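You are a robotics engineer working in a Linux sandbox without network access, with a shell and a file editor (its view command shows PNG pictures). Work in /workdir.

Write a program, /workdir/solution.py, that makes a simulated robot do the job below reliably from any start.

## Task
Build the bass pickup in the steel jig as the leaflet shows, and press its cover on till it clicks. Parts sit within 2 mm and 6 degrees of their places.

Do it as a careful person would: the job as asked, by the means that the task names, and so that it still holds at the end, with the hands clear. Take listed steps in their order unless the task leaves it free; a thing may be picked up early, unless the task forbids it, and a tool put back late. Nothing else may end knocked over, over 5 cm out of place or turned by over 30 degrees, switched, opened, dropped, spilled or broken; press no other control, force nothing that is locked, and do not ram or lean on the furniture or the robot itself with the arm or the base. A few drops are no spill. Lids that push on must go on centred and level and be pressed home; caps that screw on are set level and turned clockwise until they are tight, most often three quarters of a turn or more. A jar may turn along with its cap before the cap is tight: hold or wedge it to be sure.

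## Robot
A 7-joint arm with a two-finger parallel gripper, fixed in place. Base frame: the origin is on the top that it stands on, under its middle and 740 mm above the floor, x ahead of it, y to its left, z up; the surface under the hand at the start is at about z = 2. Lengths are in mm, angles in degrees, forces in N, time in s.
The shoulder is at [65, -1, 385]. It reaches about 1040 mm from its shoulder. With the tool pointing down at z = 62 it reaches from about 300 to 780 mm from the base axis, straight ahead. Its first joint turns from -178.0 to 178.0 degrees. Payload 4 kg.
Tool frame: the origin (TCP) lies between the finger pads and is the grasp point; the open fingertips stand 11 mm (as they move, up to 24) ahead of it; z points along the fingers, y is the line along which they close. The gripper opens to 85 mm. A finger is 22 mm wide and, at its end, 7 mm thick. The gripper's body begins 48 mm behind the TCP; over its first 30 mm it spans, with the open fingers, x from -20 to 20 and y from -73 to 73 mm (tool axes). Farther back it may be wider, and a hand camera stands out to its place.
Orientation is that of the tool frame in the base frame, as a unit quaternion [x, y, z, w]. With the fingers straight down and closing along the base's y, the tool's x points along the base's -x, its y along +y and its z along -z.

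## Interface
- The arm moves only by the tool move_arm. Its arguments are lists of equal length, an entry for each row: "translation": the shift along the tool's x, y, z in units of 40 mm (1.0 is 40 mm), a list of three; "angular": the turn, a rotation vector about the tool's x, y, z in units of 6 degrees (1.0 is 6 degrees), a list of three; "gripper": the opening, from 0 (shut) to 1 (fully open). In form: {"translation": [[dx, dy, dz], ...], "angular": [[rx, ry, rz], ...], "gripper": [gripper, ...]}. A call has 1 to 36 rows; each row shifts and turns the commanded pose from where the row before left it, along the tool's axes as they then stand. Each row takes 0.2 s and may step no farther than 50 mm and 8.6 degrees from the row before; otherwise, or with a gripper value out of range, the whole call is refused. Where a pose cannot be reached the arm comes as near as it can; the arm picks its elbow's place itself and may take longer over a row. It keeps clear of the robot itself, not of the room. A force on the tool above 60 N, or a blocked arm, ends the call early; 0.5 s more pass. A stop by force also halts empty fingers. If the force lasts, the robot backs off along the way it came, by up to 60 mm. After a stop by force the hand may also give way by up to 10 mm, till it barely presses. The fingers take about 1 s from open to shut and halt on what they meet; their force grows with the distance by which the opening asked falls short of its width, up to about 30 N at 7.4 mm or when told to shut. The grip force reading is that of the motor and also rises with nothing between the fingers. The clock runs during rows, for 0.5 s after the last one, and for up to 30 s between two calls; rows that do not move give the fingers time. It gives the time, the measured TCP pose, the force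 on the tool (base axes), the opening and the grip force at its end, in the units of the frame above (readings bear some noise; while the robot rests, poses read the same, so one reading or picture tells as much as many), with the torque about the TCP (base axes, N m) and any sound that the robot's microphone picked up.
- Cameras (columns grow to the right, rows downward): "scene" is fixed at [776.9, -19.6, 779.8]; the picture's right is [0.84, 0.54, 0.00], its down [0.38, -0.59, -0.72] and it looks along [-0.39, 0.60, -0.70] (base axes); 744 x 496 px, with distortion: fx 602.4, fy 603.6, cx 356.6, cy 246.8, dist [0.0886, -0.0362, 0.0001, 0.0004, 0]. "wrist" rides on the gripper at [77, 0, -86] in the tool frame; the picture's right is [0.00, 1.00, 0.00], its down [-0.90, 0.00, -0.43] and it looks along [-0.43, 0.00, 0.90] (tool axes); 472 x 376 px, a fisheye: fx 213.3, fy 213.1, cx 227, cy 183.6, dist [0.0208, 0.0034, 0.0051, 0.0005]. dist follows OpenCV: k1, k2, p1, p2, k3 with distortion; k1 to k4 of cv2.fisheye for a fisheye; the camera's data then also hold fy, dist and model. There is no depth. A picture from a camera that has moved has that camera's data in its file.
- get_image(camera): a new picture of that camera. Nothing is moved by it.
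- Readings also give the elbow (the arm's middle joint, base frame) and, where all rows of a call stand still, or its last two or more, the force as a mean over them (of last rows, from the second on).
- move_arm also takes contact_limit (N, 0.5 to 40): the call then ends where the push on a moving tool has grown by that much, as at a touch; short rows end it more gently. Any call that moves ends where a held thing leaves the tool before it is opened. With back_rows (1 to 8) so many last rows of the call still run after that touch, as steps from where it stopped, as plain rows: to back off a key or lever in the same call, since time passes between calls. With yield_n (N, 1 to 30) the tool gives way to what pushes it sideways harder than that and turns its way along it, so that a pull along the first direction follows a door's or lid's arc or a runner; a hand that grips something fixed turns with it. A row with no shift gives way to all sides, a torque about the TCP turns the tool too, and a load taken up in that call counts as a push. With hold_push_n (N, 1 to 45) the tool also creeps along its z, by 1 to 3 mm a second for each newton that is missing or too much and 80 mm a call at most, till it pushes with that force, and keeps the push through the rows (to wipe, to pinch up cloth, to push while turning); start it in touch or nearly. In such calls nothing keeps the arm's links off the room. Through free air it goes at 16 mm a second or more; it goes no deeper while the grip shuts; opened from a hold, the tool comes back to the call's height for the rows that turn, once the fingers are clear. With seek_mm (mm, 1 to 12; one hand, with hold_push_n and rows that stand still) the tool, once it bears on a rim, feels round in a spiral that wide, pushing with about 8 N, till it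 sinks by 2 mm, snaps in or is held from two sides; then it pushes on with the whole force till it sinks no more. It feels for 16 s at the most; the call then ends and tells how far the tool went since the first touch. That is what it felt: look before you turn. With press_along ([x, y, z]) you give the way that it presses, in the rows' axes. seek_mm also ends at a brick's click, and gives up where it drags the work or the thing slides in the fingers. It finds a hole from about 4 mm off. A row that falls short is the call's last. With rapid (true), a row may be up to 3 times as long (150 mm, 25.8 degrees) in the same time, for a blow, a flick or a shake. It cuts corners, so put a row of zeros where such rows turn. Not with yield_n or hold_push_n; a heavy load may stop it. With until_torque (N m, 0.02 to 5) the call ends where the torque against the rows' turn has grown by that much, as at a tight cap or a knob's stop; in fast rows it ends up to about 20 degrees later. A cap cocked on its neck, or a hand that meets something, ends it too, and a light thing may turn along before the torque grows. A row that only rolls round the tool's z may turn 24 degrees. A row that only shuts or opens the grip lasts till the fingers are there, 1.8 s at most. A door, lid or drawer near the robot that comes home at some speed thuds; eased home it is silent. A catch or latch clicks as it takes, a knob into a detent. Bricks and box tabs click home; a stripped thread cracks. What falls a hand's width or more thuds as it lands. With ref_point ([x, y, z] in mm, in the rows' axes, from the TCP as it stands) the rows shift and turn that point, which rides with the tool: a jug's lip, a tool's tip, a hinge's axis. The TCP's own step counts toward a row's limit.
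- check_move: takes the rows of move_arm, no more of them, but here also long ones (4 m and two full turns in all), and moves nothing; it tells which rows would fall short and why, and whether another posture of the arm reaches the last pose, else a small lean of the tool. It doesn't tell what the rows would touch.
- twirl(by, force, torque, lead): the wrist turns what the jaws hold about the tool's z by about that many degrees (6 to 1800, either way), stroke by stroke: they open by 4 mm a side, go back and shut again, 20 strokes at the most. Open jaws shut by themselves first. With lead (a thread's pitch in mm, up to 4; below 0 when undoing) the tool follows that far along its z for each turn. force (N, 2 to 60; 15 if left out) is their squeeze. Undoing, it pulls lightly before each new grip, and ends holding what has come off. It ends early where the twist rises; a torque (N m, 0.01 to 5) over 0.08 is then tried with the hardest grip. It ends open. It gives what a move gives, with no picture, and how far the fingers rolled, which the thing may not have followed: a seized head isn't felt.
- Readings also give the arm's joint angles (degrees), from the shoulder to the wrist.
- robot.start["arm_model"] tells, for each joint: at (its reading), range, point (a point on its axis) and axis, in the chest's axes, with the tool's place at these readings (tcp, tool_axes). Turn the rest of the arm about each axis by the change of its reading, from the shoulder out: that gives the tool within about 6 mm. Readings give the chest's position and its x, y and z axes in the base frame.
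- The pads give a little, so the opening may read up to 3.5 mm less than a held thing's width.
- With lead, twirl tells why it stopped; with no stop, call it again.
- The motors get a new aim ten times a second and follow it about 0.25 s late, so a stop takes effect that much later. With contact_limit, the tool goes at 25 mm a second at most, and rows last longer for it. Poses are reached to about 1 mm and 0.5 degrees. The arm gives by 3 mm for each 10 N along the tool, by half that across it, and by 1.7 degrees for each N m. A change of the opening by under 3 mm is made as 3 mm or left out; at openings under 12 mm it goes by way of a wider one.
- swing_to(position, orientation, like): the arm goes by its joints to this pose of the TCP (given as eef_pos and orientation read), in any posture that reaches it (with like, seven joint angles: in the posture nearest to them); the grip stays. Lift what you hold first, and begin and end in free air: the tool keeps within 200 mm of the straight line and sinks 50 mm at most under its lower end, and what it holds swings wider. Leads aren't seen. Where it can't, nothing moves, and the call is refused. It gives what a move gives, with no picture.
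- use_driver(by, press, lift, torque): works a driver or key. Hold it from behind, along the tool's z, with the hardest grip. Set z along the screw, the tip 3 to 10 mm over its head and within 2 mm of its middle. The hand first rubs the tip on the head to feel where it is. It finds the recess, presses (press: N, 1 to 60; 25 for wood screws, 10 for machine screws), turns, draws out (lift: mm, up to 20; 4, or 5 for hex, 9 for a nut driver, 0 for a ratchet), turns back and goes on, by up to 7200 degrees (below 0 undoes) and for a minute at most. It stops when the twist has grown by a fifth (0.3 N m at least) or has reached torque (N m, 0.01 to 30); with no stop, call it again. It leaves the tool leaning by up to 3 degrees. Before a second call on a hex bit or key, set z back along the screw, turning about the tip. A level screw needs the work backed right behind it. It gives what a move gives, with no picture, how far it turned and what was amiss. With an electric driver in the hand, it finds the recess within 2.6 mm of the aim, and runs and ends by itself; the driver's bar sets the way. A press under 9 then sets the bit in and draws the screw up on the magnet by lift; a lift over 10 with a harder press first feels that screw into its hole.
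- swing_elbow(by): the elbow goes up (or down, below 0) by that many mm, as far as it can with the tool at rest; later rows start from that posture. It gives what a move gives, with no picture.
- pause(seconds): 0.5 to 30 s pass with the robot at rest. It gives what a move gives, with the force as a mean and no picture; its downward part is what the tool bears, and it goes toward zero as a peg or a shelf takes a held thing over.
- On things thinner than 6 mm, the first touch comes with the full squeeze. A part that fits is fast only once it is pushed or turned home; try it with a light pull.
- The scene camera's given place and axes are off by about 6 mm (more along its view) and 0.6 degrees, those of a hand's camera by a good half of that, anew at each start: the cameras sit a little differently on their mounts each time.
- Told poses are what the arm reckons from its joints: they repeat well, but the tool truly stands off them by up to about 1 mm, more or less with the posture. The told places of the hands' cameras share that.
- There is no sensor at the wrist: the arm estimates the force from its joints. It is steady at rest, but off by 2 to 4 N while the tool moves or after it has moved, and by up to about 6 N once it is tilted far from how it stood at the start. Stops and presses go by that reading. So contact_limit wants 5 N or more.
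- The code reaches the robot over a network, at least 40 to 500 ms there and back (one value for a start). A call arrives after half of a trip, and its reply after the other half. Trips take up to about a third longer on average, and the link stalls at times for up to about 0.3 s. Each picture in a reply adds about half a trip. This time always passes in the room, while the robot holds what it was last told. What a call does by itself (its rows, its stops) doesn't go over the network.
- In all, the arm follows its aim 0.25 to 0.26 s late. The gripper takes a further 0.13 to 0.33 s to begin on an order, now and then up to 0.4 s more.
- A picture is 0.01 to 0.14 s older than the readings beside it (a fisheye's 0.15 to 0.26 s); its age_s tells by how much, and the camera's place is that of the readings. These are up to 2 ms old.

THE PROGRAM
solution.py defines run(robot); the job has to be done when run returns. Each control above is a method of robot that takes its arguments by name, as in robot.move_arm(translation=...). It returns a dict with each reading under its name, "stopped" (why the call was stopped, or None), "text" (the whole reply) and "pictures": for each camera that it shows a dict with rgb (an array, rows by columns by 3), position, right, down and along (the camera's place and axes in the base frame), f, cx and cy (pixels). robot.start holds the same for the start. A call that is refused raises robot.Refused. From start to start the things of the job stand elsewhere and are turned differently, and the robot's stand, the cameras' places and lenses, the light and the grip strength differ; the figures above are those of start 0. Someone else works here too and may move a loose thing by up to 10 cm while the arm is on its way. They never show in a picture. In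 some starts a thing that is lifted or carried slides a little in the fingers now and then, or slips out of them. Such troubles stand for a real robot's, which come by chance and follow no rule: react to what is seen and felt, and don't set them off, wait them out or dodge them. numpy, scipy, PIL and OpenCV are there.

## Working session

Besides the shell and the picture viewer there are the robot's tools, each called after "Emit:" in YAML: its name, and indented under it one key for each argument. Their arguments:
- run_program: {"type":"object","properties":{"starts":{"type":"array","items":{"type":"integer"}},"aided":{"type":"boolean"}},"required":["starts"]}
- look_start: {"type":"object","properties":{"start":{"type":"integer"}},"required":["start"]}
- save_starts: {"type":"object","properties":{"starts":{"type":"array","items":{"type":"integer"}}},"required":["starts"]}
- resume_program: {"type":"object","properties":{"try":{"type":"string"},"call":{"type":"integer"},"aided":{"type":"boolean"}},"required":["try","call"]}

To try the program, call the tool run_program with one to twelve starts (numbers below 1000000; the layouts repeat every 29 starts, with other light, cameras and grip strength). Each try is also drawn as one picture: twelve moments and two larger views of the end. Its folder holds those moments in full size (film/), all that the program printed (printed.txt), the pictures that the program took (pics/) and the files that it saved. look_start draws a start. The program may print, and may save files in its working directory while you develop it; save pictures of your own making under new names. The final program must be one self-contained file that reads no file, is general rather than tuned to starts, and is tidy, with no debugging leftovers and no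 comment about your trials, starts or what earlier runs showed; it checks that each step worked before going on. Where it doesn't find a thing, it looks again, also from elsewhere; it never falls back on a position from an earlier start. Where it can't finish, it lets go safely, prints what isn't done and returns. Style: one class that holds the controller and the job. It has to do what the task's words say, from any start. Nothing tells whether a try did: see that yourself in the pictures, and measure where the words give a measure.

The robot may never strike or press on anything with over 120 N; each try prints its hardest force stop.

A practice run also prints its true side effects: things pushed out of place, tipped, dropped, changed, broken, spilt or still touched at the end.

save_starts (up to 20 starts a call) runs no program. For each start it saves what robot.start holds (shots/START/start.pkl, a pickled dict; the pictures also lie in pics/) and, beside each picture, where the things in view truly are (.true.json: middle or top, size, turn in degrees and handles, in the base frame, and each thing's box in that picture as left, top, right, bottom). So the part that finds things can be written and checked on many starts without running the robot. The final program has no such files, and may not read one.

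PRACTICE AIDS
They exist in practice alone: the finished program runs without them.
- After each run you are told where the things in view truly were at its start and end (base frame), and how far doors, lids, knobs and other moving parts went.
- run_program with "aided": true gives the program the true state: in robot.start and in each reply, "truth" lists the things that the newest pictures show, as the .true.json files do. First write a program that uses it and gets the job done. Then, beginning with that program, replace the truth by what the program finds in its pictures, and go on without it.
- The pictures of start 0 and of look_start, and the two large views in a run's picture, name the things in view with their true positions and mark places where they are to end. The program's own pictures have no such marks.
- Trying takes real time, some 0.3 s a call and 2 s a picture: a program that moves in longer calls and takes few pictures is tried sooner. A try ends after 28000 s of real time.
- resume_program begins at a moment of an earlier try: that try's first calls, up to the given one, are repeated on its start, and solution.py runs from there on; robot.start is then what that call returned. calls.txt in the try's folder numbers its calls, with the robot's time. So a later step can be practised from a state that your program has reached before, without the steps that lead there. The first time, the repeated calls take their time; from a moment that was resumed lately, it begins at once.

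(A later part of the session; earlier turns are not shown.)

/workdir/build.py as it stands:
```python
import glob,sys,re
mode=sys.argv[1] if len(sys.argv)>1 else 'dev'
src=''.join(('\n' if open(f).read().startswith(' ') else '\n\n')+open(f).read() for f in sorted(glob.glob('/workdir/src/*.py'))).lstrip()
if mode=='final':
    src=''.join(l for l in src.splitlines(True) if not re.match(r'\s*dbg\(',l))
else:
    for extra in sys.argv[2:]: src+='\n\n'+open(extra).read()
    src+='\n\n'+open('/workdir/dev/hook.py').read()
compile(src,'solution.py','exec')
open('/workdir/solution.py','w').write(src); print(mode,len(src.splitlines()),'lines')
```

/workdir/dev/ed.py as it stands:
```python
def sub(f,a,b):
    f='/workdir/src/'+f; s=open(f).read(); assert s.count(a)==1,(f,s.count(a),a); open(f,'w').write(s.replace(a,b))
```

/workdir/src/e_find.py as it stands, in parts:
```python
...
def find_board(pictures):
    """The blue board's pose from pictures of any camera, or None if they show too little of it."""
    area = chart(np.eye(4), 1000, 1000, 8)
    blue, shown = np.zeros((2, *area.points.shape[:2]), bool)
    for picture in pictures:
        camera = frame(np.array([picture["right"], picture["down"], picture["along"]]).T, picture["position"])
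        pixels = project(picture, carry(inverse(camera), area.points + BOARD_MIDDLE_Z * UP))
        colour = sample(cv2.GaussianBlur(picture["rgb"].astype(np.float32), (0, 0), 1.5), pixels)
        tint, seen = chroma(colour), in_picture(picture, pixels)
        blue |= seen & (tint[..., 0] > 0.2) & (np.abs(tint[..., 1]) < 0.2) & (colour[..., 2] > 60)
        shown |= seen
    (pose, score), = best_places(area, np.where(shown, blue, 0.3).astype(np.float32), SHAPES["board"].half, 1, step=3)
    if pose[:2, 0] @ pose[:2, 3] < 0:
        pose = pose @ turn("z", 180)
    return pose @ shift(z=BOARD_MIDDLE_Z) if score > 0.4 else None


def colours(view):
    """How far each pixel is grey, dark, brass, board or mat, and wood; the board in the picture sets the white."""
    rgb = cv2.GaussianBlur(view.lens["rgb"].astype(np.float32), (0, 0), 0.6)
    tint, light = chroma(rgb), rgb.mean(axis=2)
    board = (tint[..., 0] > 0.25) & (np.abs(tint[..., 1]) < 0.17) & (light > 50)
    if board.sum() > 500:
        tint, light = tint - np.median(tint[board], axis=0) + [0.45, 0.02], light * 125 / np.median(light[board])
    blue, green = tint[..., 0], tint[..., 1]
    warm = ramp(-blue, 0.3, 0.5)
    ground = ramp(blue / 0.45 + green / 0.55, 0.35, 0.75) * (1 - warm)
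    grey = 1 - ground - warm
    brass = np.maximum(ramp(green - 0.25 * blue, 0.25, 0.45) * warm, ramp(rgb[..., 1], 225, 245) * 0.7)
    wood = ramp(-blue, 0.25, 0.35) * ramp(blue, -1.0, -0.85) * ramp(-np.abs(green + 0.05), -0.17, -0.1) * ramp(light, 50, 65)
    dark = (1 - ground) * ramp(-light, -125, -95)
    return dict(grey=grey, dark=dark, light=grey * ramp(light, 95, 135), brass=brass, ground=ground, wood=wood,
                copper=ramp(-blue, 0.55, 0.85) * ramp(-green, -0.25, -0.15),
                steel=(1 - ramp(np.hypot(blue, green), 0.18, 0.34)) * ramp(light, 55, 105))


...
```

```bash
cd /workdir/dev && python - <<'EOF'
from ed import sub
sub('e_find.py','(tint[..., 0] > 0.2) & (np.abs(tint[..., 1]) < 0.2)','(tint[..., 0] > 0.16) & (np.abs(tint[..., 1]) < 0.2)')
sub('e_find.py','board = (tint[..., 0] > 0.25)','board = (tint[..., 0] > 0.16)')
EOF
cat tboard.py; python tboard.py | tail -32 | cut -c1-100 | paste - - -; cd ..; python build.py dev
```

```text
from lib import *
import time
for s in range(29):
    st=pickle.load(open(ROOT+f'shots/{s}/start.pkl','rb')); t=time.time()
    b=find_board(list(st['pictures'].values())); B=true_board(layout(s))
    print(s,None if b is None else untwist(inverse(B)@b)[[0,1,5]].round(),end=' | ')
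print(time.time()-t)
0 [0. 3. 0.] | 1 [16.  3.  3.] | 2 [  0. -12.   0.] | 3 [-6. -1.  0.] | 4 [10. -1.  0.] | 5 [-8.  5.		
dev 1330 lines
```

```bash
cd /workdir && ls && wc -l src/*.py solution.py && cat build.py
```

```text
build.py
dev
pics
runs
shots
solution.py
src
start0
tmp
    89 src/a_head.py
   136 src/b_shapes.py
    86 src/c_vision.py
    87 src/d_fit.py
   167 src/e_find.py
   154 src/f_plan.py
   358 src/j_job.py
   203 src/k_job.py
  1330 solution.py
  2610 total
import glob,sys,re
mode=sys.argv[1] if len(sys.argv)>1 else 'dev'
src=''.join(('\n' if open(f).read().startswith(' ') else '\n\n')+open(f).read() for f in sorted(glob.glob('/workdir/src/*.py'))).lstrip()
if mode=='final':
    src=''.join(l for l in src.splitlines(True) if not re.match(r'\s*dbg\(',l))
else:
    for extra in sys.argv[2:]: src+='\n\n'+open(extra).read()
    src+='\n\n'+open('/workdir/dev/hook.py').read()
compile(src,'solution.py','exec')
open('/workdir/solution.py','w').write(src); print(mode,len(src.splitlines()),'lines')
```

```bash
cd /workdir && cat src/a_head.py src/b_shapes.py src/c_vision.py
```

```text
"""Builds the bass pickup in its jig: magnet, base plate, two coils, eight pole pieces, cover.

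Lengths are in mm and angles in degrees. Poses are 4x4 matrices. A part's frame lies in the middle
of its body, x along its length and z through its faces (along the axis of a pole piece).
"""
import contextlib
import itertools
from types import SimpleNamespace

import cv2
import numpy as np
from scipy.spatial.transform import Rotation

UP = np.array([0.0, 0.0, 1.0])
BOARD_MIDDLE_Z = 6.0


# ---------------------------------------------------------------- poses

def frame(axes=np.eye(3), place=(0, 0, 0)):
    """A pose, or a stack of poses, from its axes and its place."""
    pose = np.tile(np.eye(4), (*np.broadcast_shapes(np.shape(axes)[:-2], np.shape(place)[:-1]), 1, 1))
    pose[..., :3, :3], pose[..., :3, 3] = axes, place
    return pose


def shift(x=0.0, y=0.0, z=0.0):
    return frame(place=(x, y, z))


def turn(axis, degrees):
    return frame(Rotation.from_rotvec(np.multiply.outer(degrees, np.eye(3)["xyz".index(axis)]), degrees=True).as_matrix())


def twist(step):
    """The pose of a small step: three shifts, then a rotation vector in degrees."""
    return frame(Rotation.from_rotvec(step[3:], degrees=True).as_matrix(), step[:3])


def untwist(pose):
    return np.r_[pose[:3, 3], Rotation.from_matrix(pose[:3, :3]).as_rotvec(degrees=True)]


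def inverse(pose):
    return np.linalg.inv(pose)


def carry(pose, points):
    """Points taken through a pose, or through each of a stack of poses."""
    return np.asarray(points, float) @ np.swapaxes(pose[..., :3, :3], -1, -2) + (
        pose[..., None, :3, 3] if pose.ndim > 2 else pose[:3, 3])


def moved(pose, offset):
    return frame(place=offset) @ pose


def unit(vectors):
    return vectors / np.maximum(np.linalg.norm(vectors, axis=-1, keepdims=True), 1e-9)


def tilt(pose):
    """The angle between a pose's z and the vertical, whichever way up it is."""
    return np.degrees(np.arccos(min(abs(pose[2, 2]), 1.0)))


def apart(poses, other):
    """How far poses are from another one, with a degree of turn counting like a millimetre."""
    cosine = (np.sum(poses[..., :3, :3] * other[:3, :3], axis=(-1, -2)) - 1) / 2
    return np.hypot(np.linalg.norm((poses - other)[..., :3, 3], axis=-1), np.degrees(np.arccos(np.clip(cosine, -1, 1))))


def heading(vector):
    return np.degrees(np.arctan2(vector[..., 1], vector[..., 0]))


def wrap(angle):
    return (angle + 180) % 360 - 180


def hand_down(bearing):
    """The tool pointing down, with its camera on the side of that bearing."""
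    return turn("z", bearing) @ turn("x", 180)


def grid(*axes):
    return np.stack(np.meshgrid(*axes, indexing="ij"), axis=-1).reshape(-1, len(axes)).astype(float)


# ---------------------------------------------------------------- the parts and the hand

def polygon(corners, spacing=2.0):
    """Points with their outward normals along a counter-clockwise polygon."""
    corners, rows = np.array(corners, float), []
    for a, b in zip(corners, np.roll(corners, -1, axis=0)):
        length, way = np.linalg.norm(b - a), unit(b - a)
        rows += [[*(a + s * way), way[1], -way[0]]
                 for s in np.linspace(1.2, length - 1.2, max(2, int(length / spacing)))]
    return np.array(rows)


def rectangle(x0, x1, half_y, spacing=2.0):
    return polygon([(x1, -half_y), (x1, half_y), (x0, half_y), (x0, -half_y)], spacing)


def rounded(half_x, half_y, radius):
    rows = []
    for angle in np.radians(np.arange(7.5, 360, 15)):
        normal = np.array([np.cos(angle), np.sin(angle)])
        rows.append([*(np.sign(normal) * [half_x - radius, half_y - radius] + radius * normal), *normal])
    for side in (1, -1):
        rows += [[x, side * half_y, 0, side] for x in np.arange(1 - half_x + radius, half_x - radius, 2.0)]
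        rows += [[side * half_x, y, side, 0] for y in np.arange(1 - half_y + radius, half_y - radius, 2.0)]
    return np.array(rows)


def bore(x, y, radius):
    rows = rounded(radius, radius, radius)[::1 if radius > 4 else 2]
    return rows * [1, 1, -1, -1] + [x, y, 0, 0]


def wall(outline, top, bottom, bevel=0.0, hole=False, weight=1.0):
    """Rows of x, y, normal x, normal y, top, bottom, mirroring bevel, whether it is a hole, weight."""
    return np.c_[outline, np.tile([top, bottom, bevel, hole, weight], (len(outline), 1))]


def shape(size, walls, blocks=(), **facts):
    """A kind of part: its body's size, its edges, and the boxes (low corner, high corner) that fill it."""
    half = np.array(size) / 2
    return SimpleNamespace(half=half, walls=np.vstack(walls), blocks=np.array(blocks or [(-half, half)], float), **facts)


BORE_X, ROW_Y, PEG_X, PIN_X = (-28.5, -9.5, 9.5, 28.5), 10.8, 19.0, 54.0
BORES = list(itertools.product(BORE_X, (-ROW_Y, ROW_Y)))
PLATE_CORNER = [(61, 7), (50, 11), (47, 23), (44, 26)]
PLATE_SIDE = PLATE_CORNER + [(-x, y) for x, y in PLATE_CORNER[::-1]]

SHAPES = {
    "board": shape((470, 235, 8), [wall(rectangle(-234.6, 234.6, 117.1, 6), 4, -4)]),
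    "jig": shape(
        (150, 80, 12),
        [wall(rectangle(-75, 75, 40), 6, -6, bevel=1.3)]
        + [wall(rectangle(*xs, 15), 12, 6, bevel=1.0, weight=0.5) for xs in ((38.6, 63.4), (-63.4, -38.6))],
        [((-75, -40, -6), (75, 40, 6)), ((38.6, -15, 6), (63.4, 15, 12)), ((-63.4, -15, 6), (-38.6, 15, 12))]
        + [((x - 2, -2, 12), (x + 2, 2, 20)) for x in (-PIN_X, PIN_X)]
        + [((x - 2, y - 2, 6), (x + 2, y + 2, 12)) for x in (-30, 30) for y in (-18.6, 18.6)]),
    "magnet": shape((76, 32, 6), [wall(rectangle(-38, 38, 16), 3, -3)]),
    "plate": shape(
        (122, 52, 2.5),
        [wall(polygon(PLATE_SIDE + [(-x, -y) for x, y in PLATE_SIDE]), 1.25, -1.25)]
        + [wall(bore(x, y, 5.5), 1.25, -1.25, hole=True) for x, y in BORES]
        + [wall(bore(x, 0, 2.6), 1.25, -1.25, hole=True) for x in (-PIN_X, PIN_X)],
        [((-49, -26, -1.25), (49, 26, 1.25)), ((-61, -10, -1.25), (61, 10, 1.25))]
        + [((x - 1.5, y - 1.5, 1.25), (x + 1.5, y + 1.5, 10.5)) for x in (-PEG_X, PEG_X) for y in (-ROW_Y, ROW_Y)]),
    "coil": shape(
        (82.8, 20.8, 13),
        [wall(rounded(41.4, 10.4, 10.4), 6.5, -6.5)]
        + [wall(bore(x, 0, 5.5), 6.5, -6.5, hole=True) for x in BORE_X]
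        + [wall(bore(x, 0, 2.2), 6.5, -6.5, hole=True) for x in (-PEG_X, PEG_X)]),
    "lying coil": shape((82.8, 20.8, 13), [wall(rounded(41.2, 10.2, 10.2), 5.3, -5.3)]),
    "pole": shape((9.5, 9.5, 20), [wall(rounded(4.75, 4.75, 4.75), 10, -10, bevel=0.6)]),
    "lying pole": shape((20, 9.5, 9.5), [wall(rectangle(-9.6, 9.6, 3.4, 1.0), 1.7, 1.7)]),
    "cover": shape(
        (89.8, 48.6, 16),
        [wall(rounded(44.9, 24.4, 6.6), 8, -8)] + [wall(bore(x, y, 5.0), 8, 6.5, hole=True) for x, y in BORES]),
}


def contour(kind, eye, focal):
    """The edges of a part that face an eye (in the part's frame): points, tangents and weights."""
    x, y, nx, ny, top, bottom, bevel, hole, weight = SHAPES[kind].walls.T
    side = 1.0 if eye[2] >= 0 else -1.0
    if side < 0:
        top, bottom = bottom, top
    out, over = (eye[0] - x) * nx + (eye[1] - y) * ny, (eye[2] - top) * side
    distance = np.sqrt((eye[0] - x) ** 2 + (eye[1] - y) ** 2 + over ** 2)
    facing = out / np.maximum(np.hypot(out, over), 1e-6)
    span = focal * np.abs(top - bottom) * facing / distance
    clear = weight * np.where((bevel > 0) & (np.abs(facing) < 0.12), 0.25, 1.0)
    layers = [(bevel, top, clear * ((span <= 0) & (over > 0))),
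              (0, (top + bottom) / 2, 0.5 * clear * ((span > 0) & (span < 1.5) & ((over > 0) | (hole == 0)))),
              (0, top - side * bevel, np.where(span < 3, 0.2, 0.5) * clear * ((span >= 1.5) & ((over > 0) | (hole == 0)))),
              (0, bottom, 0.3 * weight * ((span >= 3) & (hole == 0)))]
    points = np.vstack([np.c_[x - inset * nx, y - inset * ny, z] for inset, z, _ in layers])
    tangents = np.tile(np.c_[-ny, nx, 0 * nx], (len(layers), 1))
    weights = np.concatenate([w for _, _, w in layers])
    if kind == "pole" and np.hypot(*eye[:2]) > 15:
        radius = SHAPES[kind].half[0]
        angles = np.arctan2(eye[1], eye[0]) + np.array([1, -1]) * np.arccos(radius / np.hypot(*eye[:2]))
        flanks = np.array([[radius * np.cos(a), radius * np.sin(a), z] for a in angles for z in range(-8, 9, 2)])
        points, tangents = np.vstack([points, flanks]), np.vstack([tangents, np.tile(UP, (len(flanks), 1))])
        weights = np.r_[weights, np.full(len(flanks), 0.6)]
    return points[weights > 0], tangents[weights > 0], weights[weights > 0]


FULL_OPENING = 85.0
MOUNT = shift(77, 0, -86) @ turn("y", -25.5) @ turn("z", 90)


def fingertip(opening):
    """How far the fingertips stand ahead of the TCP; they swing forward as they close."""
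    return 24.1 - 58.5 * (1 - np.sqrt(1 - ((opening / 2 - 5.5) / 58.5) ** 2))


def finger_blocks(opening):
    tip, gap = fingertip(opening), opening / 2
    right = np.array([((-11, gap, tip - 38), (11, gap + 7.5, tip)), ((-8, gap + 2, tip - 45), (8, gap + 14, tip - 5)),
                      ((-20, gap + 1, -100), (20, 75, tip - 33))])
    left = np.sort(right * [1, -1, 1], axis=1)
    return np.vstack([right, left, [((-20, -75, -100), (20, 75, -38))]])


def finger_contour(opening):
    """The edges of the finger pads that the wrist camera sees, in the tool's frame."""
    tip, gap = fingertip(opening), opening / 2
    rows = [[10, gap + y, tip - 1.8, 0, 1, 0] for y in np.arange(2, 6, 0.5)]
    rows += [[7.5, gap + y, tip - 7.0, 0, 1, 0] for y in np.arange(8.5, 11, 0.5)]
    if opening > 15:
        rows += [[11, gap + 6.6, tip - z, 0, 0, 1] for z in range(5, 34, 2)]
        rows += [[11, gap + 1.4, tip - z, 0, 0, 1] for z in range(8, 34, 3)]
        rows += [[-11, gap + 0.1, tip - z, 0, 0, 1] for z in range(7, 30, 2)]
        rows += [[x, gap + 0.1, tip + 0.4, 1, 0, 0] for x in range(-5, 7, 1)]
    rows = np.array(rows, float)
    rows = np.vstack([rows, rows * [1, -1, 1, 1, 1, 1]])
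    return rows[:, :3], rows[:, 3:], np.ones(len(rows))
# ---------------------------------------------------------------- pictures

def project(lens, points):
    """Pixels of points that are given in a camera's frame."""
    x, y, z = np.moveaxis(points, -1, 0)
    k = lens["dist"]
    if lens["model"] == "fisheye":
        radius = np.hypot(x, y) + 1e-9
        angle = np.arctan2(radius, z)
        square = angle * angle
        scale = angle * (1 + square * (k[0] + square * (k[1] + square * (k[2] + square * k[3])))) / radius
    else:
        depth = np.maximum(z, 1e-3)
        square = np.minimum((x * x + y * y) / depth ** 2, 1.5)
        scale = (1 + square * (k[0] + square * (k[1] + square * k[4]))) / depth
    return np.stack([lens["cx"] + lens["f"] * scale * x, lens["cy"] + lens["fy"] * scale * y], axis=-1)


def in_picture(lens, pixels, border=5):
    height, width = lens["rgb"].shape[:2]
    inside = np.all((pixels > border) & (pixels < np.array([width, height]) - 1 - border), axis=-1)
    if lens["model"] == "fisheye":
        inside &= np.hypot(pixels[..., 0] - lens["cx"], pixels[..., 1] - lens["cy"]) < 1.1 * lens["f"]
    return inside


def sample(image, pixels, method=cv2.INTER_LINEAR):
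    """The image's values at a two-dimensional array of pixels."""
    return cv2.remap(image, pixels.astype(np.float32), None, method, borderMode=cv2.BORDER_REPLICATE)


def hidden(points, eye, pose, blocks, margin):
    """Which points have one of a body's boxes, grown by the margin, between them and the eye."""
    back = inverse(pose)
    start = carry(back, eye)
    ray = carry(back, points) - start
    ray = np.where(np.abs(ray) < 1e-9, 1e-9, ray)
    covered = np.zeros(ray.shape[:-1], bool)
    for low, high in blocks:
        a, b = (low - margin - start) / ray, (high + margin - start) / ray
        enter, leave = np.minimum(a, b).max(axis=-1), np.maximum(a, b).min(axis=-1)
        covered |= (enter < leave) & (enter < 1) & (leave > 0)
    return covered


def edge_offsets(view, points, tangents, reach):
    """Seeks an edge across each point (camera frame) of a contour, up to `reach` pixels away.

    Gives the offsets in pixels, how a shift of each point changes its offset, and the edges' strength (0 to 1).
    """
    pixels = project(view.lens, points)
    along = unit(project(view.lens, points + 0.1 * tangents) - pixels)
    across = along[:, ::-1] * [1, -1]
    normals = unit(np.cross(points, tangents))
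    slope = normals * np.sum((project(view.lens, points + 0.1 * normals) - pixels) * across, axis=1)[:, None] / 0.1
    steps = np.arange(-np.ceil(reach) - 1.5, np.ceil(reach) + 1.6, 0.5)
    line = pixels[:, None] + steps[None, :, None] * across[:, None]
    profile = sum(sample(view.image, line + k * along[:, None], cv2.INTER_CUBIC) for k in (-0.8, 0, 0.8)) / 3
    change = np.linalg.norm(profile[:, 3:] - profile[:, :-3], axis=2)
    places = steps[3:] - 0.75
    peaks = (change[:, 1:-1] >= change[:, 2:]) & (change[:, 1:-1] > change[:, :-2])
    merit = peaks * change[:, 1:-1] * np.exp(-(places[1:-1] / reach) ** 2)
    rows, best = np.arange(len(points)), merit.argmax(axis=1) + 1
    before, peak, after = (change[rows, best + k] for k in (-1, 0, 1))
    offsets = places[best] + np.clip(0.25 * (before - after) / np.minimum(before - 2 * peak + after, -1e-6), -0.5, 0.5)
    brightness = profile[rows, best + 1].mean(axis=1)
    strength = np.clip((peak - 1.5 - 0.025 * brightness) / (2 + 0.18 * brightness), 0, 1) * peaks[rows, best - 1]
    return offsets, slope, strength


def robust_step(rows, offsets, weights, scale, stiffness, drift):
    """The step that best explains the offsets, with outliers faded out and a spring against the drift so far."""
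    step = np.zeros(rows.shape[1])
    for width in (3 * scale, 1.5 * scale, scale, scale):
        trust = weights / (1 + ((offsets - rows @ step) / width) ** 2) ** 1.5
        normal = rows.T @ (rows * trust[:, None]) + np.diag(stiffness)
        step = np.linalg.solve(normal, rows.T @ (trust * offsets) - stiffness * drift)
    return step


def chroma(rgb):
    """Blue against red, and green against both, as logarithms: they hardly change with shade."""
    red, green, blue = np.moveaxis(np.log(rgb + 6.0), -1, 0)
    return np.stack([blue - red, green - (red + blue) / 2], axis=-1)
```

```bash
cd /workdir && cat src/d_fit.py src/e_find.py
```

```text
def make_view(picture, reading):
    """A wrist picture with the tool's pose and the opening at which it was taken."""
    axes = Rotation.from_matrix(np.array([picture["right"], picture["down"], picture["along"]]).T).as_matrix()
    light = 85 * (picture["rgb"].astype(np.float32) / 130) ** 1.5
    return SimpleNamespace(lens=picture, image=light, opening=reading["grip_width"], mount=MOUNT, held=[], margin=2.0,
                           tool=frame(axes @ MOUNT[:3, :3].T, reading["eef_pos"]))


def edge_terms(view, to_camera, points, tangents, weights, reach):
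    """For a contour in a body's frame: how the body's steps change the edge offsets, the offsets, the weights."""
    offsets, slope, strength = edge_offsets(view, carry(to_camera, points), tangents @ to_camera[:3, :3].T, reach)
    slope = slope @ to_camera[:3, :3]
    return np.c_[slope, np.radians(np.cross(points, slope))], offsets, weights * strength


def calibrate(views):
    """Where the wrist camera truly sits on the hand, by the edges of the fingers in its pictures."""
    outlines, stiffness = [finger_contour(view.opening) for view in views], 0.3 / np.array([3, 3, 8, 0.3, 0.3, 0.3]) ** 2

    def refine(mount, reaches):
        for reach in reaches:
            terms = [edge_terms(view, inverse(mount), *outline, reach) for view, outline in zip(views, outlines)]
            rows, offsets, weights = (np.concatenate(term) for term in zip(*terms))
            turning = rows[:, 3:] - np.radians(np.cross(mount[:3, 3], rows[:, :3]))
            rows = -np.c_[rows[:, :3] @ mount[:3, :3], turning @ mount[:3, :3]]
            step = robust_step(rows, offsets, weights, reach / 3, stiffness, untwist(inverse(MOUNT) @ mount))
            mount = mount @ twist(step)
        return np.sum(weights * np.exp(-((offsets - rows @ step) / 0.6) ** 2)), mount

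    tries = [refine(MOUNT @ shift(*offset), (4, 2.5, 1.5)) for offset in grid(range(-6, 7, 3), range(-6, 7, 3), range(-12, 13, 6))]
    return refine(max(tries, key=lambda found: found[0])[1], (1.5, 1.5))[1]


def in_sight(view, points, blockers=()):
    """Which points (base frame) lie in the view with neither the hand nor a blocker (pose, boxes) before them."""
    camera = view.tool @ view.mount
    seen = in_picture(view.lens, project(view.lens, carry(inverse(camera), points)))
    seen[seen] = ~hidden(points[seen], camera[:3, 3], view.tool, finger_blocks(view.opening), view.margin)
    for pose, blocks in blockers:
        seen[seen] = ~hidden(points[seen], camera[:3, 3], pose, blocks, 1.0)
    return seen


def body_terms(members, pose, view, reach, blockers):
    """The edge terms in one view of a rigid group of parts (kind, pose in the group), and its contour's weights."""
    to_camera = inverse(view.tool @ view.mount) @ pose
    pieces = []
    for index, (kind, seat) in enumerate(members):
        points, tangents, weights = contour(kind, inverse(to_camera @ seat)[:3, 3], view.lens["f"])
        above = [(pose @ other_seat, SHAPES[other].blocks) for other, other_seat in members[index + 1:]]
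        seen = in_sight(view, carry(pose @ seat, points), [*blockers, *above])
        pieces.append((carry(seat, points[seen]), tangents[seen] @ seat[:3, :3].T, weights[seen]))
    points, tangents, weights = (np.concatenate(piece) for piece in zip(*pieces))
    return (*edge_terms(view, to_camera, points, tangents, weights, reach), weights) if len(points) > 5 else None


def fit(members, pose, views, spread, reaches=(4, 2.5, 1.5, 1.5), blockers=()):
    """Moves a group of parts till its edges lie on those in the views; `spread` tells how unsure its six freedoms are.

    Gives the pose and the share of its visible edges that the pictures bear out.
    """
    first, score = pose, 0.0
    for reach in reaches:
        terms = [term for view in views if (term := body_terms(members, pose, view, reach, blockers))]
        if not terms:
            return first, 0.0
        rows, offsets, weights, expected = (np.concatenate(term) for term in zip(*terms))
        step = robust_step(rows, offsets, weights, reach / 3, 0.5 / np.square(spread), untwist(inverse(first) @ pose))
        pose = pose @ twist(step)
        score = np.sum(weights * np.exp(-((offsets - rows @ step) / 0.8) ** 2)) / (np.sum(expected) + 3)
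    return pose, score


def locate(members, pose, view, spread, scatter, blockers=(), good=0.6):
    """Like fit, in one view; where its score is not good it also starts from poses scattered about the given one."""
    found = fit(members, pose, [view], spread, (5, 3, 2, 1.5, 1.5), blockers)
    if found[1] >= good:
        return found
    steps = np.random.default_rng(0).normal(size=(50, 6)) * scatter
    rough, _ = max((fit(members, pose @ twist(step), [view], scatter, (5, 3, 2), blockers) for step in steps),
                   key=lambda other: other[1])
    other = fit(members, rough, [view], spread, (2, 1.5, 1.5), blockers)
    return other if other[1] > found[1] + 0.08 else found


def alone(kind):
    return [(kind, np.eye(4))]
# ---------------------------------------------------------------- finding things

def ramp(values, low, high):
    return np.clip((values - low) / (high - low), 0, 1).astype(np.float32)


def chart(origin, half_x, half_y, cell):
    """A level raster about a pose; its arrays run along x first, then along y."""
    xs, ys = np.arange(-half_x, half_x + 1, cell), np.arange(-half_y, half_y + 1, cell)
    corner = origin @ shift(xs[0], ys[0])
    points = carry(origin, grid(xs, ys, [0])).reshape(len(xs), len(ys), 3) * [1, 1, 0]
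    return SimpleNamespace(corner=corner, cell=cell, points=points)


def best_places(area, evidence, half, count, step=6):
    """The poses of the rectangles that are fullest of the evidence and clearest of it around, with their scores."""
    gap, rim = 1.5 * area.cell, 5 * area.cell
    span = np.arange(-(reach := int((np.hypot(*half[:2]) + rim) / area.cell) + 1), reach + 1) * area.cell
    offsets = grid(span, span, [0]).reshape(len(span), len(span), 3)
    best, angles = np.full(evidence.shape, -1.0), np.zeros(evidence.shape)
    for angle in range(0, 180, step):
        beyond = (np.abs(carry(turn("z", -angle), offsets))[..., :2] - half[:2]).max(axis=-1)
        inside, around = beyond < 0, (beyond > gap) & (beyond < rim)
        score = cv2.filter2D(evidence, -1, (inside / inside.sum() - around / around.sum()).astype(np.float32))
        angles[score > best], best = angle, np.maximum(best, score)
    places = []
    for _ in range(count):
        i, j = np.unravel_index(best.argmax(), best.shape)
        places.append((area.corner @ shift(i * area.cell, j * area.cell) @ turn("z", angles[i, j]), best[i, j]))
        best[np.linalg.norm(area.points - area.points[i, j], axis=-1) < 1.6 * half[1]] = -1
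    return places


def find_board(pictures):
    """The blue board's pose from pictures of any camera, or None if they show too little of it."""
    area = chart(np.eye(4), 1000, 1000, 8)
    blue, shown = np.zeros((2, *area.points.shape[:2]), bool)
    for picture in pictures:
        camera = frame(np.array([picture["right"], picture["down"], picture["along"]]).T, picture["position"])
        pixels = project(picture, carry(inverse(camera), area.points + BOARD_MIDDLE_Z * UP))
        colour = sample(cv2.GaussianBlur(picture["rgb"].astype(np.float32), (0, 0), 1.5), pixels)
        tint, seen = chroma(colour), in_picture(picture, pixels)
        blue |= seen & (tint[..., 0] > 0.16) & (np.abs(tint[..., 1]) < 0.2) & (colour[..., 2] > 60)
        shown |= seen
    (pose, score), = best_places(area, np.where(shown, blue, 0.3).astype(np.float32), SHAPES["board"].half, 1, step=3)
    if pose[:2, 0] @ pose[:2, 3] < 0:
        pose = pose @ turn("z", 180)
    return pose @ shift(z=BOARD_MIDDLE_Z) if score > 0.4 else None


def colours(view):
    """How far each pixel is grey, dark, brass, board or mat, and wood; the board in the picture sets the white."""
    rgb = cv2.GaussianBlur(view.lens["rgb"].astype(np.float32), (0, 0), 0.6)
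    tint, light = chroma(rgb), rgb.mean(axis=2)
    board = (tint[..., 0] > 0.16) & (np.abs(tint[..., 1]) < 0.17) & (light > 50)
    if board.sum() > 500:
        tint, light = tint - np.median(tint[board], axis=0) + [0.45, 0.02], light * 125 / np.median(light[board])
    blue, green = tint[..., 0], tint[..., 1]
    warm = ramp(-blue, 0.3, 0.5)
    ground = ramp(blue / 0.45 + green / 0.55, 0.35, 0.75) * (1 - warm)
    grey = 1 - ground - warm
    brass = np.maximum(ramp(green - 0.25 * blue, 0.25, 0.45) * warm, ramp(rgb[..., 1], 225, 245) * 0.7)
    wood = ramp(-blue, 0.25, 0.35) * ramp(blue, -1.0, -0.85) * ramp(-np.abs(green + 0.05), -0.17, -0.1) * ramp(light, 50, 65)
    dark = (1 - ground) * ramp(-light, -125, -95)
    return dict(grey=grey, dark=dark, light=grey * ramp(light, 95, 135), brass=brass, ground=ground, wood=wood,
                copper=ramp(-blue, 0.55, 0.85) * ramp(-green, -0.25, -0.15),
                steel=(1 - ramp(np.hypot(blue, green), 0.18, 0.34)) * ramp(light, 55, 105))


def overhead(views, area, height, blockers=()):
    """Each colour as the views show it on a level at that height: stacks of maps, not a number where unseen."""
    points, stacks = area.points + np.multiply.outer(height, UP), {}
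    for view in views:
        pixels = project(view.lens, carry(inverse(view.tool @ view.mount), points))
        seen = in_sight(view, points, [*view.held, *blockers])
        for name, image in view.colours.items():
            stacks.setdefault(name, []).append(np.where(seen, sample(image, pixels), np.nan))
    return {name: np.array(stack) for name, stack in stacks.items()}


def mean_map(stack):
    return (np.nansum(stack, axis=0) / (np.isfinite(stack).sum(axis=0) + 0.05)).astype(np.float32)


def ground_height(board, points):
    """The height of the board's top where it lies, and of the mat under it elsewhere."""
    half = SHAPES["board"].half
    on_board = np.all(np.abs(carry(inverse(board), points)[..., :2]) < half[:2], axis=-1)
    return board[2, 3] + np.where(on_board, half[2], -half[2])


def footprint(area, part, margin):
    """The cells that lie under a part."""
    level = turn("z", -heading(part.pose[:, 0]))
    half = np.abs(level[:3, :3] @ part.pose[:3, :3]) @ SHAPES[part.look].half
    return np.all(np.abs(carry(level, area.points - part.pose[:3, 3])[..., :2]) < half[:2] + margin, axis=-1)


LOOKS = {
    "jig": ("grey", (75, 40), (3, 3, 3, 8, 8, 5)),
    "plate": ("brass", (55, 26), (6, 6, 6, 12, 12, 8)),
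    "cover": ("light", (45, 24), (6, 6, 6, 12, 12, 8)),
    "magnet": ("dark", (38, 16), (6, 6, 6, 4, 6, 8)),
    "coil": ("dark", (41, 10.4), (6, 6, 6, 12, 12, 8)),
    "lying coil": ("copper", (40, 5.3), (4, 0.3, 4, 1, 8, 2)),
    "pole": ("steel", (4.2, 4.2), (3, 3, 0.7, 3, 3, 0.01)),
    "lying pole": ("steel", (10, 3.4), (3, 3, 0.5, 0.01, 0.5, 12)),
}


def fit_loose(look, place, board, views):
    """The best fit of a part near a place on the plan, whatever it rests on: its pose and score."""
    half, spread = SHAPES[look].half, np.array(LOOKS[look][2])
    grounds = np.unique(ground_height(board, place[:3, 3] + grid((-7, 7), (-7, 7), [0])))
    top = ground_height(board, board[:3, 3])
    if "pole" in look:
        stances = [shift(z=ground + half[2]) for ground in grounds]
    elif look == "lying coil":
        outward = board[:3, :3] @ (carry(inverse(board), place[:3, 3]) * [1, 4, 0])
        stances = [shift(z=ground + half[1]) @ turn("x", 90 if place[:3, 1] @ outward < 0 else -90) for ground in grounds]
    else:
        stances = [shift(z=top + half[2] + rise) for rise in (-8, 0, 8)]
        stances += [shift(z=top + half[2] + rise) @ turn(axis, angle) for rise in (-2, 5) for axis in "xy" for angle in (-12, 12)]
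        if look == "coil":
            stances += [shift(0, aside, top + 3) @ turn("x", angle) for aside in (-4, 4) for angle in (-40, -25, 25, 40)]
    flat = moved(place, -place[2, 3] * UP)
    rough = [fit(alone(look), flat @ stance, views, spread, (3, 2) if "pole" in look else (6, 4, 2.5)) for stance in stances]
    rough.sort(key=lambda found: -found[1] * ("lying" in look or tilt(found[0]) < 50))
    return max((fit(alone(look), pose, views, spread, (2, 1.5, 1.5)) for pose, _ in rough[:3]), key=lambda found: found[1])


def pole_colour(look, pose, views, colour):
    """How evenly the views show a colour on the upper face of a pole piece."""
    face = carry(pose, grid((-2, 0, 2), (-2, 0, 2), [10]) if look == "pole" else grid(range(-7, 8, 2), (-1, 1), [1.7]))
    shares = [sample(view.colours[colour], project(view.lens, carry(inverse(view.tool @ view.mount), face))[None]).mean()
              for view in views if in_sight(view, face, view.held).all()]
    return np.mean(shares or [0])


def find_parts(views, board, area, wanted, jig=None):
    """The loose parts that the views show, at most so many of each kind as are wanted, and none on a known jig."""
    ground = ground_height(board, area.points)
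    levels = {"pole": ground + 20, "lying coil": ground + 20, "lying pole": ground + 6.5, None: board[2, 3] + 15}
    maps = {name: {colour: mean_map(stack) for colour, stack in overhead(views, area, height).items()}
            for name, height in levels.items()}
    taken, parts = np.zeros(ground.shape, bool), []
    if jig is not None:
        taken = footprint(area, SimpleNamespace(look="jig", pose=jig), 3)
    for kind in ("jig", "plate", "cover", "magnet", "coil", "pole"):
        count, candidates = wanted.get(kind, 0), []
        for look in [look for look in LOOKS if look.endswith(kind) and count]:
            colour, half, _ = LOOKS[look]
            level = maps.get(look, maps[None])
            evidence = np.where(taken, -0.3, 0.7 * level[colour] - 0.3 * level["ground"]).astype(np.float32)
            for place, match in best_places(area, evidence, np.array(half), 2 * count + 1):
                if match > 0.35:
                    pose, score = fit_loose(look, place, board, views)
                    if kind == "pole":
                        off_board = np.max(np.abs(carry(inverse(board), pose[:3, 3])) - SHAPES["board"].half)
                        match *= pole_colour(look, pose, views, "steel") ** 2 * (1 - 0.65 * ramp(off_board, 35, 90))
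                    candidates.append(SimpleNamespace(kind=kind, look=look, pose=pose, merit=match * score))
        for part in sorted(candidates, key=lambda part: -part.merit):
            if count and part.merit > 0.1 and not taken[footprint(area, part, -2)].any():
                taken |= footprint(area, part, 3)
                parts.append(part)
                count -= 1
    return parts
```

```bash
cd /workdir && cat src/f_plan.py
```

```text
# ---------------------------------------------------------------- room and paths

def skin(blocks, spacing):
    """Points on the faces of boxes."""
    points = []
    for low, high in np.array(blocks, float):
        lattice = grid(*(np.linspace(a, b, int((b - a) / spacing) + 2) for a, b in zip(low, high)))
        points.append(lattice[np.any((lattice == low) | (lattice == high), axis=1)])
    return np.vstack(points)


SKINS = {look: skin(body.blocks, 1.5) for look, body in SHAPES.items() if look != "board"}
ROUGH_SKINS = {look: skin(body.blocks, 7.0) for look, body in SHAPES.items() if look != "board"}
HAND_BODY = np.vstack(
    [skin([((-20, -73, -78), (20, 73, -48)), ((55, -14, -112), (97, 14, -75)), ((-57, -17, -112), (-30, 17, -78))], 15)]
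    + [carry(turn("z", np.arange(0, 360, 24)), [[45 if back < 200 else 62, 0, -back]])[:, 0] for back in range(92, 360, 28)])


def hand_points(*openings):
    """Points on the hand and wrist (tool frame), with the fingers at each of these openings."""
    fingers = []
    for opening in openings:
        gap, tip = opening / 2, fingertip(opening)
        fingers += [grid(np.linspace(-11, 11, 7), gap + np.array([0, 3.5, 7]), [tip]),
                    grid((-11, 11), (gap, gap + 7), tip - np.arange(4, 37, 5)),
                    grid((-8, 0, 8), [gap + 11], [tip - 6]), grid((-8, 8), [gap + 14.5], tip - np.arange(10, 30, 6))]
        fingers += [grid((-16, 0, 16), [y], [z]) for y, z in np.linspace((gap + 18, tip - 28), (62 + gap / 4, -42), 5)]
    fingers = np.vstack(fingers)
    return np.vstack([fingers, fingers * [1, -1, 1], HAND_BODY])


def cells(area, points):
    index = np.rint(carry(inverse(area.corner), points)[..., :2] / area.cell).astype(int)
    return tuple(np.clip(index[..., axis], 0, area.points.shape[axis] - 1) for axis in (0, 1))


def clearance(area, heights, poses, points):
    """How high above a height map the lowest of the points stands, for each pose that carries them."""
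    placed = carry(poses, points)
    return (placed[..., 2] - heights[cells(area, placed)]).min(axis=-1)


def hull(mask, seed):
    """The convex hull of the patch of a mask that the seed overlaps most."""
    solid = cv2.morphologyEx(mask.astype(np.uint8), cv2.MORPH_OPEN, np.ones((3, 3)))
    _, labels = cv2.connectedComponents(cv2.morphologyEx(solid, cv2.MORPH_CLOSE, np.ones((5, 5))))
    patch = labels == np.bincount(labels[seed & (labels > 0)], minlength=1).argmax()
    outline = cv2.convexHull(cv2.findNonZero(patch.astype(np.uint8)))
    return cv2.fillConvexPoly(np.zeros(mask.shape, np.uint8), outline, 1) > 0


def suspected_heights(views, board, area, bodies):
    """How high whatever may stand that is neither bare table nor a known body: low on the mat, tall beside it."""
    ground = ground_height(board, area.points)
    maps = overhead(views, area, ground + 2, [(pose, SHAPES[look].blocks) for look, pose in bodies])
    soft, wood = (np.nan_to_num(maps[colour]).max(axis=0) > 0.7 for colour in ("ground", "wood"))
    on_board = ground > board[2, 3]
    mat, table = hull(soft, on_board), hull(soft | wood, on_board)
    inner = cv2.erode(mat.astype(np.uint8), np.ones((7, 7))) > 0
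    fixtures = inner & ~soft & np.isfinite(maps["ground"]).any(axis=0)
    clutter = cv2.morphologyEx((table & ~mat & ~soft & ~wood).astype(np.uint8), cv2.MORPH_OPEN, np.ones((9, 9)))
    away = area.cell * cv2.distanceTransform((~mat).astype(np.uint8), cv2.DIST_L2, 3)
    tall = cv2.dilate(clutter, np.ones((9, 9))) * ~mat * np.clip(1.4 * (away - 60), 110, 280)
    return ground + np.maximum(8 * cv2.dilate(fixtures.astype(np.uint8), np.ones((2, 2))), tall)


def body_heights(area, bodies):
    heights = np.full(area.points.shape[:2], -50, np.float32)
    for look, pose in bodies:
        points = carry(pose, SKINS[look])
        np.maximum.at(heights, cells(area, points), points[:, 2])
    return cv2.dilate(heights, cv2.getStructuringElement(cv2.MORPH_CROSS, (3, 3)))


def lean_and_bearing(pose):
    """Splits a tool's orientation into a lean from straight down (a rotation vector) and the camera's bearing."""
    axis = np.cross(-UP, pose[:3, 2])
    lean = unit(axis) * np.degrees(np.arctan2(np.linalg.norm(axis), -pose[2, 2]))
    return lean, heading(Rotation.from_rotvec(-lean, degrees=True).apply(pose[:3, 0]))


def line(start, end, step, angle=7.5, roll=None):
    """Tool poses in even steps to the end. Given the wrist's present roll, it never winds through its stop."""
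    (lean0, bearing0), (lean1, bearing1) = lean_and_bearing(start), lean_and_bearing(end)
    swing = wrap(bearing1 - bearing0)
    if roll is not None:
        out0, out1 = heading(start[:, 3]), heading(end[:, 3])
        swing = wrap(out1 - out0) + wrap(bearing1 - out1) - roll - wrap(bearing0 - out0 - roll)
    turning = np.hypot(swing, np.linalg.norm(lean1 - lean0))
    count = int(max(np.linalg.norm(end[:3, 3] - start[:3, 3]) / step, turning / angle)) + 1
    share = np.arange(1, count + 1)[:, None] / count
    leans = Rotation.from_rotvec(lean0 + share * (lean1 - lean0), degrees=True).as_matrix()
    return frame(leans, start[:3, 3] + share * (end[:3, 3] - start[:3, 3])) @ hand_down(bearing0 + share[:, 0] * swing)


# ---------------------------------------------------------------- grasps

GRIPS = {   # how far down its side the fingertips best take a part, the least that will do, and the room under them
    "magnet": (5.0, 2.5, 1.2), "plate": (6.0, 2.0, -1.5), "coil": (5.5, 3.0, 1.2), "lying coil": (8.0, 5.0, 1.2),
    "pole": (8.0, 4.5, 1.2), "lying pole": (8.5, 6.5, 1.2), "cover": (10.0, 3.0, 1.2),
}


def face_up(pose):
    return pose if pose[2, 2] >= 0 else pose @ turn("x", 180)


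def grip_frames(part):
    """Frames of a part in which the fingers may close along y from above, each with a cost."""
    if part.look == "pole":
        return [(face_up(part.pose) @ turn("z", angle), 0) for angle in range(0, 180, 15)]
    if part.look == "lying coil":
        return [(face_up(part.pose @ turn("x", 90)), 0)]
    frames = [(face_up(part.pose), 0)]
    return frames + [(frames[0][0] @ turn("z", 90), 60)] if part.look == "coil" else frames


def grasp_choices(part, base, half):
    """Tool poses that close on a part along the base's y, and their costs."""
    deeper, leans, rolls = (0, 5) if part.look == "coil" else [0], range(-30, 51, 5), (0, -4, 4, -8, 8, -12, 12)
    alongs = [x for x in (0, -6, 6, -12, 12, -20, 20, -28, 28) if x == 0 or abs(x) < half[0] - 11]
    if part.look == "pole":
        rolls = [0]
    elif part.look == "lying pole":
        leans, rolls, alongs = [-45, -40, -35, -30, 45, 50, 55, 60], (0, -8, 8), range(-9, 10)
    side, lean, roll, along, depth = grid((0, 180), leans, rolls, alongs, np.add(deeper, GRIPS[part.look][0])).T
    contact = np.c_[-7 * np.clip(lean / 25, -1, 1), 0 * lean, np.full(len(lean), fingertip(2 * half[1]))]
    under = (11 - np.abs(contact[:, 0])) * np.abs(np.sin(np.radians(lean)))
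    places = base @ frame(place=np.c_[along, 0 * along, half[2] - depth + under])
    hands = turn("z", side) @ turn("x", 180) @ turn("y", lean) @ frame(place=-contact)
    costs = 2 * np.abs(roll) + 0.2 * roll ** 2
    if part.look != "lying pole":
        costs += np.where(lean < 0, 0.3, 0.15) * np.abs(lean) + 0.004 * lean ** 2 + 0.4 * np.abs(along)
    return places @ turn("x", roll) @ hands, costs


def approach(tools):
    """The steepest way up along which fingers slide off what stands between them."""
    return unit(UP - tools[..., :3, 1] * tools[..., 2:3, 1])


def bite(tools, base, half):
    """How far down its sides both fingertips reach on a part: at their deepest, and with regard to their width."""
    edges = carry(inverse(base) @ tools, grid(range(-11, 12, 2), (-half[1], half[1]), [fingertip(2 * half[1])]))
    edges = edges.reshape(len(tools), -1, 2, 3)
    depths, beside = np.maximum(half[2] - edges[..., 2], 0), np.abs(edges[..., 0]) < half[0]
    deepest, mean = depths.max(axis=1), np.sum(depths * beside, axis=1) / np.maximum(beside.sum(axis=1), 1)
    return deepest.min(axis=1), np.sqrt(deepest * mean).min(axis=1)


def held_length(holds):
    """How much of a lying pole's axis lies between the pads, for each of its poses in the tool's frame."""
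    axis = carry(holds, grid(np.arange(-9.25, 9.5, 0.5), [0], [0]))
    return 0.5 * np.sum((np.abs(axis[..., 0]) < 11) & (axis[..., 2] < fingertip(9.5)), axis=-1)
```

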